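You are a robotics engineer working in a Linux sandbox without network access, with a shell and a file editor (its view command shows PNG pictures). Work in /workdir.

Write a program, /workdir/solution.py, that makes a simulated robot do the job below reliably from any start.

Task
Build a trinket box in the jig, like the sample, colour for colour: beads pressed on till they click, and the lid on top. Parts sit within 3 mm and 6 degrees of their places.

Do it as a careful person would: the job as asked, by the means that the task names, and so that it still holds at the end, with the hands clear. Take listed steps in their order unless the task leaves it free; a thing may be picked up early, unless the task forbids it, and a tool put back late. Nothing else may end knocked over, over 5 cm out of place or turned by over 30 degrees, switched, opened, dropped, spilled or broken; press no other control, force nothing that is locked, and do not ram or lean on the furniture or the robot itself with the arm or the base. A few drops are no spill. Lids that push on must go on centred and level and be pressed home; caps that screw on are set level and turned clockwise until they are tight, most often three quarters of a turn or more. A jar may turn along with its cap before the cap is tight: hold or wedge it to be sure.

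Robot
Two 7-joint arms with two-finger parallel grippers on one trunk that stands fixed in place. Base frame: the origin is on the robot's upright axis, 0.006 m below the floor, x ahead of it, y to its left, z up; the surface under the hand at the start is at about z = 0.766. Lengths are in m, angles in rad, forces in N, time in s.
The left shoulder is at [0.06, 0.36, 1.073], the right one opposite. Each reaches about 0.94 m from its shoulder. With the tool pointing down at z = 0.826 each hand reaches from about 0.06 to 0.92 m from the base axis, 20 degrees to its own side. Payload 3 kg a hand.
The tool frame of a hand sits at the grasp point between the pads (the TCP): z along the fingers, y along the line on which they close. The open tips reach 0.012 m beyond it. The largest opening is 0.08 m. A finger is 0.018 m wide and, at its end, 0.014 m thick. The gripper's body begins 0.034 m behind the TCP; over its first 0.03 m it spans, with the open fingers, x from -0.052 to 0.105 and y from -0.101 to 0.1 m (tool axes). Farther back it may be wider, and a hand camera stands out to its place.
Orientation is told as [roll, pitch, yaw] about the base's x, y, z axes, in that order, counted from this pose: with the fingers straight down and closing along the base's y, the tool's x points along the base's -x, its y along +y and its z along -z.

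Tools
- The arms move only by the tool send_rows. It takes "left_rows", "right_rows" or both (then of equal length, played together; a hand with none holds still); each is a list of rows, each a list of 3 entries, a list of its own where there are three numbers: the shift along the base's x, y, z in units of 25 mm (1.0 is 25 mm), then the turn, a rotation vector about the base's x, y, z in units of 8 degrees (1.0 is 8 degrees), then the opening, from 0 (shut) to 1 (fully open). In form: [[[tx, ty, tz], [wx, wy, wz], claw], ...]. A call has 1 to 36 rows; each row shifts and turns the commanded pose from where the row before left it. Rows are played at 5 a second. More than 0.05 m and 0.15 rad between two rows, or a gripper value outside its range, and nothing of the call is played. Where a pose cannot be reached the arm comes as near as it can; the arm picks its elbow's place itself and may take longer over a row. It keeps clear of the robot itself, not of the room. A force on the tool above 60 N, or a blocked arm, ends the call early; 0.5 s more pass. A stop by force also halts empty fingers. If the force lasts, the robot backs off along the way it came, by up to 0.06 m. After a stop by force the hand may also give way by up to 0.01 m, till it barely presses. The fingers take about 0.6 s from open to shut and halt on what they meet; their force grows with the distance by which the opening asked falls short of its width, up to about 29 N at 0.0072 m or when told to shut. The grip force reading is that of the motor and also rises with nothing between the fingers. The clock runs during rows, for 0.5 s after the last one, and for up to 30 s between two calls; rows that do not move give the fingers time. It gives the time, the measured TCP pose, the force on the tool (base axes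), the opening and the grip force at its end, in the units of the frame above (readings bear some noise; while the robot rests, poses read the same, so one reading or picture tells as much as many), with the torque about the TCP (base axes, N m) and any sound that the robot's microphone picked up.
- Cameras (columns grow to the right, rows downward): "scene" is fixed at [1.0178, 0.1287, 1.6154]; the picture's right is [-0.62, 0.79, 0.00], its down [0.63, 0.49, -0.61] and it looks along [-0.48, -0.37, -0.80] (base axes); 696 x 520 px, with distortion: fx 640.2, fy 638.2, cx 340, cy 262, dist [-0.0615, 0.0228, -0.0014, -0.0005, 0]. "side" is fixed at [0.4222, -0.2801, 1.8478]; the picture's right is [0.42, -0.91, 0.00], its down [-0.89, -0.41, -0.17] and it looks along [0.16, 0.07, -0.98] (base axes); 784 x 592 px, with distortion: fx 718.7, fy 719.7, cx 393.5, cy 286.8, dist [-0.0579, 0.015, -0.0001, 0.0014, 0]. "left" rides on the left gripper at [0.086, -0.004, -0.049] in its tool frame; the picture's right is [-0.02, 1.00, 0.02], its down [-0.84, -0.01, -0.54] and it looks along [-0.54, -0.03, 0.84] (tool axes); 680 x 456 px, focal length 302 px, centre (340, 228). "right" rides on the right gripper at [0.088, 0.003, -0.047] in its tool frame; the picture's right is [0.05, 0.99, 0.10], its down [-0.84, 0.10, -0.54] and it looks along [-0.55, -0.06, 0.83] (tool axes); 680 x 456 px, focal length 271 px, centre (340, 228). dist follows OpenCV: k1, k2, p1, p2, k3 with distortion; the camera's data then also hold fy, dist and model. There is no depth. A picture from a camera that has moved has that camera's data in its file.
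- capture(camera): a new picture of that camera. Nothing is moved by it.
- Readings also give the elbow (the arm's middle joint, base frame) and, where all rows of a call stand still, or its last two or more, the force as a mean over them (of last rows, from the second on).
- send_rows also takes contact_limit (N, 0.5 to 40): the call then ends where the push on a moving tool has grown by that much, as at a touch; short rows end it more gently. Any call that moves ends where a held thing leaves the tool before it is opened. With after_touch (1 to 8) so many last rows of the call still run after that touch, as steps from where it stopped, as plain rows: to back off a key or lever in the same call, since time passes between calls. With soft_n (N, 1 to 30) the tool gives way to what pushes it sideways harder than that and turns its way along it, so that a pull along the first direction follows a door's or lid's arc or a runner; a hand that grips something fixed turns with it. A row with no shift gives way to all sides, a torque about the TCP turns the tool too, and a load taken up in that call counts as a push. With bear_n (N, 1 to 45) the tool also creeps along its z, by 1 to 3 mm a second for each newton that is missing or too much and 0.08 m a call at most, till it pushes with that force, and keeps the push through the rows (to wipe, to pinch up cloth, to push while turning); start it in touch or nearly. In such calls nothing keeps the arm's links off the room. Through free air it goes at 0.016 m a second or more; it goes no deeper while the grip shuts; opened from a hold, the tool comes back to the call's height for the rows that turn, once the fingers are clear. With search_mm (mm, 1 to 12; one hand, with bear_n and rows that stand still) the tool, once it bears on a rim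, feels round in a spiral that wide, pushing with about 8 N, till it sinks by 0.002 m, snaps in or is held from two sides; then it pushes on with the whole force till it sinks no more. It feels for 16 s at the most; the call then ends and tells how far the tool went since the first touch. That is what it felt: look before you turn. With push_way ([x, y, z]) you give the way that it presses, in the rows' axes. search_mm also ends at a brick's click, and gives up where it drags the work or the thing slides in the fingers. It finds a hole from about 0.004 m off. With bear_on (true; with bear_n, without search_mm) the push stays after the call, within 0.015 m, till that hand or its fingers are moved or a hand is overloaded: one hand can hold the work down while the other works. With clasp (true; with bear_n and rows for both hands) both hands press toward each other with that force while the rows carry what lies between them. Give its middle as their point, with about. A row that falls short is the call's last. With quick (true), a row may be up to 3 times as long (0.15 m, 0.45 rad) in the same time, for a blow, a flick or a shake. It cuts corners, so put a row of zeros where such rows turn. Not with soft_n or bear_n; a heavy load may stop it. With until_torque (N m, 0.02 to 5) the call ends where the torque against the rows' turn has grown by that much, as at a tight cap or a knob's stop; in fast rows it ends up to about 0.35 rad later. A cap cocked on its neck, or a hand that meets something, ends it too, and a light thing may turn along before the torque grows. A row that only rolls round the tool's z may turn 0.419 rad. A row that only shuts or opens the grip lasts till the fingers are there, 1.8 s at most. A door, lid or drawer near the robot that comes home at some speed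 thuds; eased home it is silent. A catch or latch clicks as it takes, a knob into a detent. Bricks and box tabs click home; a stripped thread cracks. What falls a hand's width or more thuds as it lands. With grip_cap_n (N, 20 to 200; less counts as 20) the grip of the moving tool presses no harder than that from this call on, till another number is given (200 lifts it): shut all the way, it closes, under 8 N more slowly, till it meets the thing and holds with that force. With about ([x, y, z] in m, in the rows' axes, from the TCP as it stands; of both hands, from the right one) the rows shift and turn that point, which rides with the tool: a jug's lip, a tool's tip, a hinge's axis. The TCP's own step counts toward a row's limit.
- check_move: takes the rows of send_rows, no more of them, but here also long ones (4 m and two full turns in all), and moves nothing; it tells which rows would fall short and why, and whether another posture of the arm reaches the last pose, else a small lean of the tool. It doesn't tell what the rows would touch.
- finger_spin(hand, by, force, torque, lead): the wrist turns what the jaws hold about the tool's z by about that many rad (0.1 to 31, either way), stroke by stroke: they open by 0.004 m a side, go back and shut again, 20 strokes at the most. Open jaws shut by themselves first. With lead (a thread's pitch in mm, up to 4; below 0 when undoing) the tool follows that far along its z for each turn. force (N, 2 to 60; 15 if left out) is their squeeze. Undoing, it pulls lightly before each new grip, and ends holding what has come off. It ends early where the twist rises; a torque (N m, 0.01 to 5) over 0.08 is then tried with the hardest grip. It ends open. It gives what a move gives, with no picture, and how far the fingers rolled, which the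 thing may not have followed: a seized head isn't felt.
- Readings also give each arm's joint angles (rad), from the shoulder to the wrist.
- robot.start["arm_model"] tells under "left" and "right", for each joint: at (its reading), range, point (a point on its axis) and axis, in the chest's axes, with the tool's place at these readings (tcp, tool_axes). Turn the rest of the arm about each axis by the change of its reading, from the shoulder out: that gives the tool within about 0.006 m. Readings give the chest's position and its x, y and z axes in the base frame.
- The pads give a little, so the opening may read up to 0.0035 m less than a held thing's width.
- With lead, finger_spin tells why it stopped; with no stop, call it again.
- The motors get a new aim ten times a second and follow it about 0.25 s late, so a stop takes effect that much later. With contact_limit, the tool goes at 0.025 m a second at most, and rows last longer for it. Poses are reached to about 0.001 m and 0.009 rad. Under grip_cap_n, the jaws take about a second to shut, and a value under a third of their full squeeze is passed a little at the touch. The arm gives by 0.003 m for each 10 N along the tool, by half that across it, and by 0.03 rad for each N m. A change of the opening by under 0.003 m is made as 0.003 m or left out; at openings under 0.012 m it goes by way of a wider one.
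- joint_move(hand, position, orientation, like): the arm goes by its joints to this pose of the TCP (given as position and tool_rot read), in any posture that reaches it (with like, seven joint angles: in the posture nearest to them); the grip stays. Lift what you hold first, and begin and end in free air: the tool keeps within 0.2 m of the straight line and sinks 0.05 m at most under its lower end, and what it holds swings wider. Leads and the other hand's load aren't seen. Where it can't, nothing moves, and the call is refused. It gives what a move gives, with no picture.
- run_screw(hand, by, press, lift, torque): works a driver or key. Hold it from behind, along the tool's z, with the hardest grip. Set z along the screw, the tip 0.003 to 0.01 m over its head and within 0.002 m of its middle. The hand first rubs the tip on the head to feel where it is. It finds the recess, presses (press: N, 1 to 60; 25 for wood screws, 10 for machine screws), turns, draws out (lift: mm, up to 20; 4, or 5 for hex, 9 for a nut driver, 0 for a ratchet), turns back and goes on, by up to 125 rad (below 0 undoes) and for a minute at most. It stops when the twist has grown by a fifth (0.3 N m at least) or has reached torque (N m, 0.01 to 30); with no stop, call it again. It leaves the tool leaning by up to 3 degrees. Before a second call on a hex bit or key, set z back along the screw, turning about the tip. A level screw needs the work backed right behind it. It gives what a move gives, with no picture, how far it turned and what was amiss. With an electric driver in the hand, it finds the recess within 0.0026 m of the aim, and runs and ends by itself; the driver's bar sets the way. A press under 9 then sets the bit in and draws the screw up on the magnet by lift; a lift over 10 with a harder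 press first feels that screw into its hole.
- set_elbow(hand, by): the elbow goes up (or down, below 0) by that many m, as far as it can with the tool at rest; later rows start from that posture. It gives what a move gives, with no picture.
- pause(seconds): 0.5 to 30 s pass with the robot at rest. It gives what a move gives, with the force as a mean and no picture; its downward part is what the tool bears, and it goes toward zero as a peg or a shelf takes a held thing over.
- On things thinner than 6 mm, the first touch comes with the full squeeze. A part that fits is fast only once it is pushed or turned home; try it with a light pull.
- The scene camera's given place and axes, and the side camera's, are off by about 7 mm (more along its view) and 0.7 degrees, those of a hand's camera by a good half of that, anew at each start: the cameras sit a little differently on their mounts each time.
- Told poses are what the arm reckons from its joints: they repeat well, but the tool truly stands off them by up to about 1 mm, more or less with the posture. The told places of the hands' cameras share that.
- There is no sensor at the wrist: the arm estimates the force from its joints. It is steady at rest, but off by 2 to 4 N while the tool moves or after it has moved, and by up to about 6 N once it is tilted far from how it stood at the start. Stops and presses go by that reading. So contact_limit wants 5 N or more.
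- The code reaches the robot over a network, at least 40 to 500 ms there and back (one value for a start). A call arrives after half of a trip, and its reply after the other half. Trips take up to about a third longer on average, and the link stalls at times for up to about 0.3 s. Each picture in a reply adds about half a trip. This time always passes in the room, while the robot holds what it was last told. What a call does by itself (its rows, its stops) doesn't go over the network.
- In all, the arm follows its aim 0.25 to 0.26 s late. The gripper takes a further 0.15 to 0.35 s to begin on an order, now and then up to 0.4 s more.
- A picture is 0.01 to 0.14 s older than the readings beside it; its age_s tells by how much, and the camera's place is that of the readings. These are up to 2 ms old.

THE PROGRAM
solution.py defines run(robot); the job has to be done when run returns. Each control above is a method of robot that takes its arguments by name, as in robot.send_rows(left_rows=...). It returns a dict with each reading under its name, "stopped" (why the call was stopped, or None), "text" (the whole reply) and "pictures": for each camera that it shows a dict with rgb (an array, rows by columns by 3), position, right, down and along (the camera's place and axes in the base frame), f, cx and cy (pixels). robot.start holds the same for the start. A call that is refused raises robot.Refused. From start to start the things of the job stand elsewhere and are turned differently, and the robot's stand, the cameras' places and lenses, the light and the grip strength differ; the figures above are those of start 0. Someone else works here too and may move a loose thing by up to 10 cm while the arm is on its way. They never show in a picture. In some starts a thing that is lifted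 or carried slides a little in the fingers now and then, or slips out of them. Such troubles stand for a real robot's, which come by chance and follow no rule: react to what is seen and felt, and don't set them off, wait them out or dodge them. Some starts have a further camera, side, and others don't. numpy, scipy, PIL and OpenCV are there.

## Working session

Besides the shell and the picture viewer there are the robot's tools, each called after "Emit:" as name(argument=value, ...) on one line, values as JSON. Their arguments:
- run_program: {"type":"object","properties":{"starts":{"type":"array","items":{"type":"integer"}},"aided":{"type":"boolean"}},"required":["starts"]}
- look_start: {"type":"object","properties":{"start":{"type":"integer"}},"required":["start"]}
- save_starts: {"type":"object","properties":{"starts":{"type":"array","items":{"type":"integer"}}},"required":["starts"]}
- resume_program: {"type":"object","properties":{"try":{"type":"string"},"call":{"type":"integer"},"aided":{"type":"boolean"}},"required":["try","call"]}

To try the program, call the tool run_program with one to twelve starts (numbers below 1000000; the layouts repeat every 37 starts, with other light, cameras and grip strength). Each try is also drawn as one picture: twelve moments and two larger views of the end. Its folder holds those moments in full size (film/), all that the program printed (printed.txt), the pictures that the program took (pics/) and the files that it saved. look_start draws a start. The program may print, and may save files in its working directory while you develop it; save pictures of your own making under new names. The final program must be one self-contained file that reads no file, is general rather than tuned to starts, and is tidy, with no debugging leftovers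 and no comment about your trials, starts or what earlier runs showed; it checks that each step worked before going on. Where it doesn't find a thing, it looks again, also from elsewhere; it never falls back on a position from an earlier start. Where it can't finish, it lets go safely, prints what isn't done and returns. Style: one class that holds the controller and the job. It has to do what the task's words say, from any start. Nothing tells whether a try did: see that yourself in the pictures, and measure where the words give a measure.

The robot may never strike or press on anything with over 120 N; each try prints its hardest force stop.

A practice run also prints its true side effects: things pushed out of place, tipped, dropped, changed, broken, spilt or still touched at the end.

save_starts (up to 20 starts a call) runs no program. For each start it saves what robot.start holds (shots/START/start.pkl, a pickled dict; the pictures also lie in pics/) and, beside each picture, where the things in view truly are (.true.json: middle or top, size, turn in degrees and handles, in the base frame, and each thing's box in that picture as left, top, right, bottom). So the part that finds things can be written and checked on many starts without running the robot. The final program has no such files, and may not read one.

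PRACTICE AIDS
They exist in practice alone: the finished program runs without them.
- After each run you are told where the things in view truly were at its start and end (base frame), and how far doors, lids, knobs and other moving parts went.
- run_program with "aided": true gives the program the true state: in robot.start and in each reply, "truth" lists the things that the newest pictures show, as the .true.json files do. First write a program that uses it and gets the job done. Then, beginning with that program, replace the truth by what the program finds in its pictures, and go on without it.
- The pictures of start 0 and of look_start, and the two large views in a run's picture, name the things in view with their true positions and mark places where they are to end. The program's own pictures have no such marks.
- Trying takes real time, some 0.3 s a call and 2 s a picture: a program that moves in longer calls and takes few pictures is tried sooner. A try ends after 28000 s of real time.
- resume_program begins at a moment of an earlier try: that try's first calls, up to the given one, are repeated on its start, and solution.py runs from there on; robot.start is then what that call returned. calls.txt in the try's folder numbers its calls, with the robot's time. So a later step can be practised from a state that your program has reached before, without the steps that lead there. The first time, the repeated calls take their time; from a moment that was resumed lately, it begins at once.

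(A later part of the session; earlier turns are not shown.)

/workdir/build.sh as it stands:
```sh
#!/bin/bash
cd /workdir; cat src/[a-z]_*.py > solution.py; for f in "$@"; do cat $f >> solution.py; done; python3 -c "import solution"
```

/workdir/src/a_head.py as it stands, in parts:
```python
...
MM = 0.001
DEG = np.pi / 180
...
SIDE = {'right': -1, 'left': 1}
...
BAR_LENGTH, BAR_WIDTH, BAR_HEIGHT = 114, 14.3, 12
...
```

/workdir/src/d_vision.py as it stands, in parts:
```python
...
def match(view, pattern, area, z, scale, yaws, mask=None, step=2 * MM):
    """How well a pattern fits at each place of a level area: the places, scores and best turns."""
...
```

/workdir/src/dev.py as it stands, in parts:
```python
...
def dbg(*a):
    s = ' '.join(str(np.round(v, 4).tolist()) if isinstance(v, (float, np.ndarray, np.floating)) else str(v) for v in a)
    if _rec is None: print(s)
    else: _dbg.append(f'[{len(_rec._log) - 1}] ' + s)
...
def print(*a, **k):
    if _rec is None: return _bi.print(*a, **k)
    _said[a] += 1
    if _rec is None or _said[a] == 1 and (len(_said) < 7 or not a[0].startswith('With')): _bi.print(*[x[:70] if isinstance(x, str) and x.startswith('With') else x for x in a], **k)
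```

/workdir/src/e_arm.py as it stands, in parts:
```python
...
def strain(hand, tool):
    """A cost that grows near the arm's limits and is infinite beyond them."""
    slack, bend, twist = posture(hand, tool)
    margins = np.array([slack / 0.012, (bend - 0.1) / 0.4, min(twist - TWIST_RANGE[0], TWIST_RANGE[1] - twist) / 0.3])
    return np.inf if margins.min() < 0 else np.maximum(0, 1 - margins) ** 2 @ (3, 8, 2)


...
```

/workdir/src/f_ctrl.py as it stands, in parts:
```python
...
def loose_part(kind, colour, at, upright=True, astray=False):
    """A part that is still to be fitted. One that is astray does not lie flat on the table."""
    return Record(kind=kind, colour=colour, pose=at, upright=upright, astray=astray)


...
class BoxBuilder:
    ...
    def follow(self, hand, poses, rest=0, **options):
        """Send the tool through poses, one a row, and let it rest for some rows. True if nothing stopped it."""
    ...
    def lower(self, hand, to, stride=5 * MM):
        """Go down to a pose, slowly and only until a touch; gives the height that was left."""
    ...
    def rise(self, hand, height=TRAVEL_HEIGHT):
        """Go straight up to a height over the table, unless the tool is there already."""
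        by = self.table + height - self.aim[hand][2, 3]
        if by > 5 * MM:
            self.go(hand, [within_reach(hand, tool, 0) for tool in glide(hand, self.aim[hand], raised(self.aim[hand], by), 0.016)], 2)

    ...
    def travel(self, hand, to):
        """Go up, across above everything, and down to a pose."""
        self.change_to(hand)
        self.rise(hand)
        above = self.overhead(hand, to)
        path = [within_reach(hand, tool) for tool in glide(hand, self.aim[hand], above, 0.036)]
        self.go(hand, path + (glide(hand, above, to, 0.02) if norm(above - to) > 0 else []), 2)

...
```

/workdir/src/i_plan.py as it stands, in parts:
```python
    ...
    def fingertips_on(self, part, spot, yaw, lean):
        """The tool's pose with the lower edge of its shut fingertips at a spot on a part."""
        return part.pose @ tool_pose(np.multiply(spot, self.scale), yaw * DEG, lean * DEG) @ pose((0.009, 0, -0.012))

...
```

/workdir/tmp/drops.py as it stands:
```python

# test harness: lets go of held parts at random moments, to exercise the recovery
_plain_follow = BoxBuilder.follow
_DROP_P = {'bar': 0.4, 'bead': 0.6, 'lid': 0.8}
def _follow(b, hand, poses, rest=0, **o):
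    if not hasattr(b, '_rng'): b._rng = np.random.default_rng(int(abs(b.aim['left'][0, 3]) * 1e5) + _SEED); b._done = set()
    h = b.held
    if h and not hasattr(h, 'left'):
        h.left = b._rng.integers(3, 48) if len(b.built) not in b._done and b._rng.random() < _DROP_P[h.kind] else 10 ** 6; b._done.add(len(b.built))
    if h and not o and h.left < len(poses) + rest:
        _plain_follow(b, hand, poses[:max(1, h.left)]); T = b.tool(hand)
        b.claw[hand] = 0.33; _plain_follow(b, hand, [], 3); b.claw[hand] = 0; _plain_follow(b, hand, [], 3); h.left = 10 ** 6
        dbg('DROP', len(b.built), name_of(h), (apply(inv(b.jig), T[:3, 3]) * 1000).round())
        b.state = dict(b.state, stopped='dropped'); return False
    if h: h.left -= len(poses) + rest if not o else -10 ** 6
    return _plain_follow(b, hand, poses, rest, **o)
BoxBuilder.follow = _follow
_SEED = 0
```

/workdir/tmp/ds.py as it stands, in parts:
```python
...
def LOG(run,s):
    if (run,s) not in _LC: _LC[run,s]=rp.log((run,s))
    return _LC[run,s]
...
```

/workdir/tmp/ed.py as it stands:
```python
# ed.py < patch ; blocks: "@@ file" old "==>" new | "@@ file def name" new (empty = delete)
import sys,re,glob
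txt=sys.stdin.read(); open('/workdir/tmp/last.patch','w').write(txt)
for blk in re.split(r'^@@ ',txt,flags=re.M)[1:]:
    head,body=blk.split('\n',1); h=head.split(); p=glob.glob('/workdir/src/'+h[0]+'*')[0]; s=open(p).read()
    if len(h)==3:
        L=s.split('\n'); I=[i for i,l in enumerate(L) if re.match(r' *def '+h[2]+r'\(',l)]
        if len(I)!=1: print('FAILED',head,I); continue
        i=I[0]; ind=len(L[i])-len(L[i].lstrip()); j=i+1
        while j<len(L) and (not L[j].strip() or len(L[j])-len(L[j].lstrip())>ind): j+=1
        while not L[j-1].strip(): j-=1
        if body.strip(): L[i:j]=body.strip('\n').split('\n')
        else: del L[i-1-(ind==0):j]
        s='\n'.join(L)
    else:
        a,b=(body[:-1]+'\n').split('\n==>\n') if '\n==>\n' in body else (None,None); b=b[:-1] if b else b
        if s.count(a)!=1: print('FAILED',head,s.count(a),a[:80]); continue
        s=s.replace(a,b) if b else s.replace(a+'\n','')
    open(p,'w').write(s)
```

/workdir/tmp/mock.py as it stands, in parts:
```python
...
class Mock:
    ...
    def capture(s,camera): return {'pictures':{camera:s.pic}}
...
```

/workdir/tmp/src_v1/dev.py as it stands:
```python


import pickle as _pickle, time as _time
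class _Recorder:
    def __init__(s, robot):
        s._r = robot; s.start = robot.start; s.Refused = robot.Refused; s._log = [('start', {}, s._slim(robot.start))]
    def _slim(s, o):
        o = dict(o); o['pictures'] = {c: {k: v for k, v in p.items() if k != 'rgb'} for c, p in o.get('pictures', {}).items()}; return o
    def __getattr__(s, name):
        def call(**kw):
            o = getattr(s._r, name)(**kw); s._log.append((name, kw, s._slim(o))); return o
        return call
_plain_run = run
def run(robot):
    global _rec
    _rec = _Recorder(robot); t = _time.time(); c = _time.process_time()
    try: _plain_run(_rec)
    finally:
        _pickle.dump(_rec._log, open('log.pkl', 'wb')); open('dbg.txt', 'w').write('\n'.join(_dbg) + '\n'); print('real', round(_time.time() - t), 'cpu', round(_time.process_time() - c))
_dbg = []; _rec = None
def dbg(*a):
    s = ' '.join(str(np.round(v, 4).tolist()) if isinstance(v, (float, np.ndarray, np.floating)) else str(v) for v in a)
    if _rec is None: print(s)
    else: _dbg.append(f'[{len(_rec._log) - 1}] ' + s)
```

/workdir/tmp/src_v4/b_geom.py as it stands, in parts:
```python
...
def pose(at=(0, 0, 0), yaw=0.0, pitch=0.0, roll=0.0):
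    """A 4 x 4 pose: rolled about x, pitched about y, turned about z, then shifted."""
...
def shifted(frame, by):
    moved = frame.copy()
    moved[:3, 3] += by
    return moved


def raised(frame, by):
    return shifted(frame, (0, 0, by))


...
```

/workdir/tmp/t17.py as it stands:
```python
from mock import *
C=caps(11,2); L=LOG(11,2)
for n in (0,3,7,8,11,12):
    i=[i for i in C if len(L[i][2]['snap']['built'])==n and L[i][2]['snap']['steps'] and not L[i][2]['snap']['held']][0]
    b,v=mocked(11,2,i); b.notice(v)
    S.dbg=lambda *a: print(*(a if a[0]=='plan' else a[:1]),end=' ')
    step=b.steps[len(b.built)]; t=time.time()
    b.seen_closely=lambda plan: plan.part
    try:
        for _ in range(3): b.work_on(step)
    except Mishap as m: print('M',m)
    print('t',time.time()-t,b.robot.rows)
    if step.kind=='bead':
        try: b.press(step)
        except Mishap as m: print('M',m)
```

Emit:
run_program(starts=[2,7,14,22], aided=true)

```text
start 2: the program crashed; ended at 124 s after 55 calls; force stops 0; side effects: none; picture: runs/015_start2/film.png
truly, at the start (base frame, m): purple drilled bar middle [0.751, -0.23, 0.77], turned 19.0 degrees; purple drilled bar middle [0.767, -0.011, 0.77], turned 133.0 degrees; plain drilled bar middle [0.82, -0.342, 0.77], turned -118.0 degrees; plain drilled bar middle [0.794, -0.527, 0.77], turned -71.0 degrees; green drilled bar middle [0.617, -0.067, 0.77], turned 57.0 degrees; green drilled bar middle [0.678, -0.072, 0.77], turned 85.0 degrees; pink drilled bar middle [0.708, 0.043, 0.77], turned 25.0 degrees; pink drilled bar middle [0.7, -0.469, 0.77], turned 3.0 degrees; knobbed stick lid middle [0.647, -0.35, 0.779], turned -104.0 degrees; corner bead middle [0.598, 0.086, 0.772],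 turned -90.0 degrees; corner bead middle [0.617, 0.05, 0.772], turned 16.0 degrees; corner bead middle [0.737, -0.35, 0.772], turned 55.0 degrees; corner bead middle [0.676, -0.222, 0.772], turned 60.0 degrees; sample trinket box middle [0.733, 0.214, 0.809], turned -85.0 degrees
truly, at the end (base frame, m): 
[0, True]
[0, True]
real 88 cpu 1
Traceback (most recent call last):
  File "solution.py", line 1792, in run
    try: _plain_run(_rec)
         ~~~~~~~~~~^^^^^^
  File "solution.py", line 1832, in _plain_run
    b.clutter=filled([block((0.135,0.2),(-0.07,0.05),(0,0.085),b.jig),block((0.175,0.2),(-0.55,0.22),(0,0.085),b.jig)],0.012); b.park('left'); body(b)
                                                                                                                                               ~~~~^^^
  File "solution.py", line 1848, in body
    p.upright=False; plan=b.tipping_plan(p,b.obstacles(p.pose,p)); b.stroke(plan); t=truth_near(p); out+=[plan.hand,t['tilt'],round(norm(t['centre'][:2]-p.pose[:2,3])*1000)]
                                                                                     ~~~~~~~~~~^^^
  File "solution.py", line 1835, in truth_near
    T=b.robot.capture(camera='scene')['truth']; t=min((t for t in T if 'drilled' in t['name']),key=lambda t:norm(t['centre'][:2]-p.pose[:2,3])); return t
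                                                  ~~~^^^^^^^^^^^^^^^^^^^^^^^^^^^^^^^^^^^^^^^^^^^^^^^^^^^^^^^^^^^^^^^^^^^^^^^^^^^^^^^^^^^^^^^^^^
ValueError: min() iterable argument is empty

start 7: the program ran to its end; ended at 84 s after 37 calls; force stops 0; side effects: none; picture: runs/015_start7/film.png
truly, at the start (base frame, m): purple drilled bar middle [0.749, -0.339, 0.759], turned -60.0 degrees; purple drilled bar middle [0.665, -0.09, 0.759], turned -180.0 degrees; plain drilled bar middle [0.732, -0.527, 0.759], turned 176.0 degrees; plain drilled bar middle [0.591, -0.209, 0.759], turned 117.0 degrees; green drilled bar middle [0.679, -0.391, 0.759], turned 166.0 degrees; green drilled bar middle [0.782, -0.472, 0.759], turned -11.0 degrees; pink drilled bar middle [0.53, -0.067, 0.759], turned 52.0 degrees; pink drilled bar middle [0.709, -0.018, 0.759], turned 151.0 degrees; knobbed stick lid middle [0.555, -0.37, 0.767], turned -83.0 degrees; corner bead middle [0.59, -0.02, 0.761], turned -92.0 degrees; corner bead middle [0.583, 0.062, 0.761], turned -128.0 degrees; corner bead middle [0.64, -0.349, 0.761], turned -123.0 degrees; corner bead middle [0.53, -0.178, 0.761], turned -67.0 degrees; sample trinket box middle [0.647, 0.158, 0.798], turned -84.0 degrees; dowelled stick floor middle [0.694, -0.195, 0.789], turned -87.0 degrees; cotton rag middle [0.634, 0.39, 0.754], its own corners [[0.469, 0.5, 0.755], [0.518, 0.245, 0.755], [0.78, 0.287, 0.754], [0.732, 0.543, 0.755]], 100% lying open
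truly, at the end (base frame, m): purple drilled bar middle [0.751, -0.339, 0.759], turned -60.0 degrees; purple drilled bar middle [0.665, -0.084, 0.759], turned -180.0 degrees; plain drilled bar middle [0.732, -0.531, 0.759], turned 176.0 degrees; plain drilled bar middle [0.591, -0.209, 0.759], turned 117.0 degrees; green drilled bar middle [0.679, -0.391, 0.759], turned 166.0 degrees; green drilled bar middle [0.782, -0.472, 0.759], turned -11.0 degrees; pink drilled bar middle [0.53, -0.067, 0.759], turned 52.0 degrees; pink drilled bar middle [0.709, -0.018, 0.759], turned 151.0 degrees; knobbed stick lid middle [0.555, -0.37, 0.767], turned -83.0 degrees; corner bead middle [0.59, -0.02, 0.761], turned -92.0 degrees; corner bead middle [0.583, 0.062, 0.761], turned -128.0 degrees; corner bead middle [0.64, -0.349, 0.761], turned -123.0 degrees; corner bead middle [0.53, -0.178, 0.761], turned -67.0 degrees; cotton rag middle [0.634, 0.39, 0.754], its own corners [[0.469, 0.5, 0.755], [0.518, 0.245, 0.755], [0.78, 0.287, 0.754], [0.732, 0.543, 0.755]], 100% lying open
[0, True]
[0, True]
[0, True]
None [0.051, -0.675, -0.239, 2.812, -0.178, 1.0, -0.04] [-0.077, -0.66, -0.11, 2.812, -0.082, 0.99, -0.119] clock: 83.4
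left_position: [0.3799, 0.4195, 1.0236]
left_tool_rot: [0.0, 0.0, 0.0]
left_ft_force: [0
real 57 cpu 1

start 14: the program ran to its end; ended at 87 s after 39 calls; force stops 0; side effects: none; picture: runs/015_start14/film.png
truly, at the start (base frame, m): purple drilled bar middle [0.757, -0.509, 0.767], turned -51.0 degrees; purple drilled bar middle [0.65, -0.157, 0.767], turned 70.0 degrees; plain drilled bar middle [0.686, 0.036, 0.767], turned 12.0 degrees; plain drilled bar middle [0.693, 0.099, 0.767], turned -17.0 degrees; green drilled bar middle [0.816, 0.082, 0.767], turned -156.0 degrees; green drilled bar middle [0.828, -0.396, 0.767], turned 66.0 degrees; pink drilled bar middle [0.823, -0.035, 0.767], turned -15.0 degrees; pink drilled bar middle [0.791, -0.368, 0.767], turned 80.0 degrees; knobbed stick lid middle [0.708, -0.361, 0.776], turned -93.0 degrees; corner bead middle [0.62, -0.089, 0.769], turned 62.0 degrees; corner bead middle [0.655, -0.017, 0.769], turned -18.0 degrees; corner bead middle [0.751, -0.006, 0.769], turned 133.0 degrees; corner bead middle [0.67, -0.075, 0.769], turned 163.0 degrees; sample trinket box middle [0.79, 0.198, 0.806], turned -84.0 degrees
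truly, at the end (base frame, m): purple drilled bar middle [0.763, -0.505, 0.767], turned -50.0 degrees; purple drilled bar middle [0.647, -0.156, 0.767], turned 70.0 degrees; plain drilled bar middle [0.686, 0.042, 0.767], turned 11.0 degrees; plain drilled bar middle [0.693, 0.099, 0.767], turned -17.0 degrees; green drilled bar middle [0.816, 0.082, 0.767], turned -156.0 degrees; green drilled bar middle [0.828, -0.396, 0.767], turned 66.0 degrees; pink drilled bar middle [0.823, -0.035, 0.767], turned -15.0 degrees; pink drilled bar middle [0.791, -0.368, 0.767], turned 80.0 degrees; knobbed stick lid middle [0.708, -0.361, 0.776], turned -93.0 degrees; corner bead middle [0.62, -0.089, 0.769], turned 62.0 degrees; corner bead middle [0.655, -0.017, 0.769], turned -18.0 degrees; corner bead middle [0.751, -0.006, 0.769], turned 133.0 degrees; corner bead middle [0.67, -0.075, 0.769], turned 163.0 degrees
[0, True]
[0, True]
[0, True]
None [0.007, -0.675, -0.188, 2.791, -0.138, 1.023, -0.072] [-0.07, -0.675, -0.119, 2.801, -0.082, 1.014, -0.115] clock: 86.9
left_position: [0.3813, 0.4194, 1.0323]
left_tool_rot: [0.0, 0.002, -0.004]
left_ft_forc
real 60 cpu 1

start 22: the program crashed; ended at 0 s after 0 calls; force stops 0; side effects: none; picture: runs/015_start22/film.png
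truly, at the start (base frame, m): purple drilled bar middle [0.556, 0.005, 0.772], turned -106.0 degrees; purple drilled bar middle [0.648, -0.306, 0.772], turned -168.0 degrees; plain drilled bar middle [0.702, -0.063, 0.772], turned -160.0 degrees; plain drilled bar middle [0.648, -0.464, 0.772], turned -127.0 degrees; green drilled bar middle [0.66, 0.055, 0.772], turned -162.0 degrees; green drilled bar middle [0.66, -0.26, 0.772], turned -161.0 degrees; pink drilled bar middle [0.702, -0.35, 0.772], turned 159.0 degrees; pink drilled bar middle [0.65, 0.098, 0.772], turned -179.0 degrees; knobbed stick lid middle [0.776, -0.478, 0.781], turned 36.0 degrees; corner bead middle [0.588, -0.061, 0.774], turned -126.0 degrees; corner bead middle [0.556, -0.095, 0.774], turned -106.0 degrees; corner bead middle [0.701, 0.006, 0.774], turned 12.0 degrees; corner bead middle [0.571, -0.355, 0.774], turned -163.0 degrees; dowelled stick floor middle [0.719, -0.165, 0.803], turned -91.0 degrees
truly, at the end (base frame, m): purple drilled bar middle [0.556, 0.005, 0.772], turned -106.0 degrees; purple drilled bar middle [0.648, -0.306, 0.772], turned -168.0 degrees; plain drilled bar middle [0.702, -0.063, 0.772], turned -160.0 degrees; plain drilled bar middle [0.648, -0.464, 0.772], turned -127.0 degrees; green drilled bar middle [0.66, 0.055, 0.772], turned -162.0 degrees; green drilled bar middle [0.66, -0.26, 0.772], turned -161.0 degrees; pink drilled bar middle [0.702, -0.35, 0.772], turned 159.0 degrees; pink drilled bar middle [0.65, 0.098, 0.772], turned -179.0 degrees; knobbed stick lid middle [0.776, -0.478, 0.781], turned 36.0 degrees; corner bead middle [0.588, -0.061, 0.774], turned -126.0 degrees; corner bead middle [0.556, -0.095, 0.774], turned -106.0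 degrees; corner bead middle [0.701, 0.006, 0.774], turned 12.0 degrees; corner bead middle [0.571, -0.355, 0.774], turned -163.0 degrees; dowelled stick floor middle [0.719, -0.165, 0.803], turned -91.0 degrees
real 0 cpu 0
Traceback (most recent call last):
  File "solution.py", line 1792, in run
    try: _plain_run(_rec)
         ~~~~~~~~~~^^^^^^
  File "solution.py", line 1829, in _plain_run
    smp=[t for t in T if 'sample' in t['name']][0]
        ~~~~~~~~~~~~~~~~~~~~~~~~~~~~~~~~~~~~~~~^^^
IndexError: list index out of range
```

```bash
cd /workdir/tmp && python3 - <<'E'
from ds import *
import re
for s in (2,7):
    L=LOG(15,s)
    for line in open(f'../runs/015_start{s}/dbg.txt'):
        m=re.match(r'\[(\d+)\] stroke',line)
        if not m: continue
        i=int(m[1]); n,k,o=L[i]; h='right' if 'right_rows' in k else 'left'; p=np.array(o[h+'_position'])
        T=[t for t in o.get('truth',[]) if 'drilled' in t['name'] and norm(t['centre'][:2]-p[:2])<0.05]
        print(s,line.strip(),[(t['centre'],t['tilt']) for t in T], list(o['pictures']))
E
```

```text
2 [7] stroke [2.1, -0.7, 4.6] [1.1, -0.3, 7.5] [([0.821, -0.342, 0.771], 8)] []
2 [8] stroke [0.4, -0.2, -0.4] [0.8, -0.4, -0.2] [([0.815, -0.339, 0.77], 0)] []
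2 [9] stroke [0.7, -0.3, -1.1] [1.8, 0.6, -0.7] [([0.815, -0.339, 0.77], 0)] []
2 [18] stroke [1.1, -0.8, 4.4] [-2.9, 1.0, 7.7] [([0.795, -0.527, 0.77], 0)] []
2 [19] stroke [0.2, -1.2, -0.1] [0.6, -0.1, -1.1] [([0.796, -0.526, 0.77], 0)] []
2 [20] stroke [0.6, -1.2, -0.3] [0.8, 0.5, -1.3] [([0.796, -0.526, 0.77], 0)] []
2 [29] stroke [0.1, -0.3, 4.5] [-0.4, -0.5, 10.7] [([0.617, -0.067, 0.77], 0)] []
2 [30] stroke [-0.3, -0.1, -0.4] [1.8, -0.2, -0.9] [([0.612, -0.064, 0.771], 90)] []
2 [31] stroke [0.1, -0.3, -0.2] [0.7, -0.6, -1.6] [([0.612, -0.064, 0.771], 90)] []
2 [40] stroke [0.5, 0.4, 4.2] [-1.5, -2.3, 8.6] [([0.613, -0.064, 0.771], 90)] []
2 [41] stroke [0.4, 0.8, 0.4] [1.4, -0.6, -0.4] [([0.615, -0.065, 0.771], 90)] []
2 [42] stroke [0.6, 0.0, 0.5] [0.8, -0.3, -1.2] [([0.615, -0.065, 0.771], 90)] []
2 [51] stroke [0.8, 0.1, 4.2] [-1.8, -2.4, 8.8] [([0.615, -0.065, 0.771], 90)] []
2 [52] stroke [0.9, 0.3, 0.7] [1.5, -1.0, 0.1] [] []
2 [53] stroke [0.9, -0.6, 0.5] [1.0, -0.8, -1.1] [] []
7 [7] stroke [0.1, -0.5, 4.2] [-2.5, -1.0, 11.7] [([0.75, -0.339, 0.759], 0)] []
7 [8] stroke [-0.3, -1.1, 0.2] [1.0, 1.3, 1.4] [([0.751, -0.339, 0.759], 0)] []
7 [9] stroke [-0.1, -0.7, 0.3] [-0.1, -0.7, 1.8] [([0.751, -0.339, 0.759], 0)] []
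7 [18] stroke [0.1, -0.3, 4.2] [-4.4, -2.9, 12.8] [([0.665, -0.09, 0.759], 0)] []
7 [19] stroke [-0.3, -0.4, -0.4] [0.6, -0.3, 2.0] [([0.665, -0.084, 0.759], 0)] []
7 [20] stroke [-0.1, -0.0, -0.5] [-0.8, -1.6, 0.4] [([0.665, -0.084, 0.759], 0)] []
7 [29] stroke [-0.4, -0.5, 4.3] [-4.0, 2.1, 12.1] [([0.732, -0.527, 0.759], 0)] []
7 [30] stroke [-1.1, -0.7, -0.1] [0.4, -0.4, 3.5] [([0.732, -0.531, 0.759], 0)] []
7 [31] stroke [-0.9, -0.6, -0.4] [0.5, -1.1, 1.7] [([0.732, -0.531, 0.759], 0)] []
```

```bash
cd /workdir/tmp && cat > _res.py <<'E'
def _plain_run(robot):
    st=dict(robot.start); st['pictures']={h:robot.capture(camera=h)['pictures'][h] for h in SIDE}; robot.start=st
    b=BoxBuilder(robot); T=robot.capture(camera='scene')['truth']; pos=np.array([0.612,-0.064])
    hand=min(SIDE,key=lambda h:norm(b.tool(h)[:2,3]-pos)); b.working=hand
    def tn(T=None):
        T=T or robot.capture(camera=hand)['truth']; return min((t for t in T if 'green drilled' in t['name']),key=lambda t:norm(t['centre'][:2]-pos))
    t=tn(); b.table=t['foot_top_z'][0]; H=t['foot_top_z'][1]-b.table; b.scale=H/14.3; _bi.print(t)
    side=1
    for off,pre,lean,sink in ((2.5,4,12,3),(0,4,12,3),(0,2,12,2),(-2,4,12,3),(0,4,35,3),(2,4,35,3),(-2,3,35,3),(1,7,25,3)):
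        t=tn(); pos=np.array(t['centre'][:2]); edge=t['tilt'] in range(80,100); p=loose_part('bar','green',pose((*pos,b.table),57*DEG))
        side=1 if (pos-(0.612,-0.064))@p.pose[:2,1]<0 else -1
        start=b.fingertips_on(p,(0,off*side,14.3 if edge else 12),-90*side,lean); across=side*p.pose[:3,1]
        if strain(hand,start)==np.inf: side=-side; start=b.fingertips_on(p,(0,off*side,14.3 if edge else 12),-90*side,lean); across=side*p.pose[:3,1]
        b.claw[hand]=0; b.travel(hand,raised(start,0.03)); b.lower(hand,start); tn(); out=[]
        for on in range(0,22,3):
            tool=shifted(raised(start,-(pre+sink*min(1,on/15))*MM),on*MM*across); b.follow(hand,[tool],1); u=tn(b.state['truth'])
            out.append(f"{u['tilt']}/{round((u['centre'][:2]-pos)@across[:2]*1000)}/{b.state[hand+'_ft_force'][2]:.0f}N")
        b.rise(hand); _bi.print((off,pre,lean),t['tilt'],'->',tn()['tilt'],*out)
E
../build.sh src/dev.py tmp/_res.py; sed -n 33,37p ../runs/015_start2/calls.txt | cut -c1-100
```

```text
33 79.0 s capture
34 81.5 s send_rows
35 81.9 s capture
36 84.8 s send_rows
37 88.7 s send_rows
```

Emit:
resume_program(try="015_start2", call=35, aided=true)

```text
start 2: the program ran to its end; ended at 289 s after 118 calls; force stops 0; side effects: none; picture: runs/016_start2/film.png
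truly, at the start (base frame, m): purple drilled bar middle [0.751, -0.23, 0.77], turned 19.0 degrees; purple drilled bar middle [0.767, -0.011, 0.77], turned 133.0 degrees; plain drilled bar middle [0.82, -0.342, 0.77], turned -118.0 degrees; plain drilled bar middle [0.794, -0.527, 0.77], turned -71.0 degrees; green drilled bar middle [0.617, -0.067, 0.77], turned 57.0 degrees; green drilled bar middle [0.678, -0.072, 0.77], turned 85.0 degrees; pink drilled bar middle [0.708, 0.043, 0.77], turned 25.0 degrees; pink drilled bar middle [0.7, -0.469, 0.77], turned 3.0 degrees; knobbed stick lid middle [0.647, -0.35, 0.779], turned -104.0 degrees; corner bead middle [0.598, 0.086, 0.772], turned -90.0 degrees; corner bead middle [0.617, 0.05, 0.772], turned 16.0 degrees; corner bead middle [0.737, -0.35, 0.772], turned 55.0 degrees; corner bead middle [0.676, -0.222, 0.772], turned 60.0 degrees; sample trinket box middle [0.733, 0.214, 0.809], turned -85.0 degrees
truly, at the end (base frame, m): purple drilled bar middle [0.751, -0.23, 0.77], turned 19.0 degrees; purple drilled bar middle [0.767, -0.011, 0.77], turned 133.0 degrees; plain drilled bar middle [0.815, -0.339, 0.77], turned -118.0 degrees; plain drilled bar middle [0.796, -0.526, 0.77], turned -71.0 degrees; green drilled bar middle [0.617, -0.063, 0.77], turned 57.0 degrees; green drilled bar middle [0.678, -0.072, 0.77], turned 85.0 degrees; pink drilled bar middle [0.708, 0.043, 0.77], turned 25.0 degrees; pink drilled bar middle [0.7, -0.469, 0.77], turned 3.0 degrees; knobbed stick lid middle [0.647, -0.35, 0.779], turned -104.0 degrees; corner bead middle [0.598, 0.086, 0.772], turned -90.0 degrees; corner bead middle [0.617, 0.05, 0.772], turned 16.0 degrees; corner bead middle [0.737, -0.35, 0.772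], turned 55.0 degrees; corner bead middle [0.676, -0.222, 0.772], turned 60.0 degrees; dowelled stick floor middle [0.774, -0.134, 0.8], turned -87.0 degrees; sample trinket box middle [0.733, 0.214, 0.809], turned -85.0 degrees; pen stand with a star middle [0.955, -0.077, 0.804], turned -114.0 degrees
{'name': 'green drilled bar', 'centre': [0.612, -0.064, 0.771], 'size': [0.106, 0.013, 0.011], 'yaw': 57.0, 'tilt': 90, 'foot_top_z': [0.765, 0.778]}
(2.5, 4, 12) 90 -> 0 90/1/8N 76/2/7N 59/4/6N 0/4/-1N 0/4/-0N 0/4/-1N 0/4/-1N 0/4/-1N
(0, 4, 12) 0 -> 0 0/0/9N 0/1/9N 0/2/10N 0/5/10N 0/7/13N 0/11/12N 0/14/13N 1/16/13N
(0, 2, 12) 0 -> 0 0/-1/3N 0/2/4N 0/5/4N 0/8/6N 0/11/6N 0/13/5N 0/17/6N 0/20/7N
(-2, 4, 12) 0 -> 0 0/0/8N 0/0/8N 0/4/7N 0/5/10N 0/8/10N 0/10/12N 0/14/12N 0/17/12N
(0, 4, 35) 0 -> 0 0/0/8N 0/1/12N 0/3/11N 0/6/14N 0/9/15N 0/11/15N 0/14/15N 0/17/16N
(2, 4, 35) 0 -> 0 0/-1/10N 0/0/12N 10/1/13N 0/-1/-1N 0/-1/-0N 0/-1/-1N 0/-1/-0N 0/-1/0N
(-2, 3, 35) 0 -> 0 0/0/6N 0/1/5N 0/4/6N 0/6/5N 0/8/8N 0/11/9N 0/14/9N 0/17/9N
(1, 7, 25) 0 -> 0 0/0/13N 0/1/14N 0/3/16N 0/6/15N 0/9/17N 0/12/17N 0/14/17N 0/18/17N
real 164 cpu 1
```

```bash
cd /workdir && python3 tmp/ed.py <<'E'
@@ a_
RELEASE = 0.005 
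==>
TIPPING_SPOTS = (1.5, 0.3, 2.7)     # millimetres past its middle line at which a bar is drawn over, tried in turn
RELEASE = 0.005 
@@ f_
        self.blocked = [] 
==>
        self.strokes_made = 0
        self.blocked = [] 
@@ i_
        strokes = []
        for side in (-1, 1):
==>
        strokes, past = [], TIPPING_SPOTS[self.strokes_made % len(TIPPING_SPOTS)]
        for side in (-1, 1):
@@ i_
(offset, 2.5 * side, BAR_WIDTH)
==>
(offset, past * side, BAR_WIDTH)
@@ j_
        plan.part.pose, plan.part.astray = shifted(plan.part.pose, plan.shift), False
==>
        self.strokes_made += 1
        plan.part.pose, plan.part.astray = shifted(plan.part.pose, plan.shift), False
E
sed -i 's/_SEED = 0/_SEED = 1/' tmp/drops.py; ./build.sh src/dev.py; cd tmp; python3 t17.py 2>&1 | cut -c1-200 | tail -12; cd ..;  ./build.sh src/dev.py tmp/drops.py
```

```text
plan 3 plain bar fit right (0, 2, 8, 0) 0.0 [ 0.79 -0.53] True False False gap in hand in hand floor M the bar sits badly in the fingers
t 1.8593239784240723 73
plan 7 pink bar fit right (0, 2, 8, 0) 0.0 [ 0.7  -0.47] True False False gap in hand in hand floor M the bar sits badly in the fingers
t 1.826843023300171 71
plan 8 bead fit right (8, 2, 0, 0) 0.0 [ 0.68 -0.22] True False False gap in hand in hand floor M the bead sits badly in the fingers
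t 0.7706243991851807 101
press press press press press M the bead is not on its dowel
plan 11 bead fit right (0, 2, 0, 0) 0.0 [0.6  0.09] True False False gap in hand in hand floor M the bead sits badly in the fingers
t 0.6044626235961914 70
press press press press press M the bead is not on its dowel
plan 12 lid fit right (10, 14, 0, 0) 0.0 [ 0.65 -0.35] True False False gap in hand in hand floor M the lid sits badly in the fingers
t 0.727780818939209 63
```

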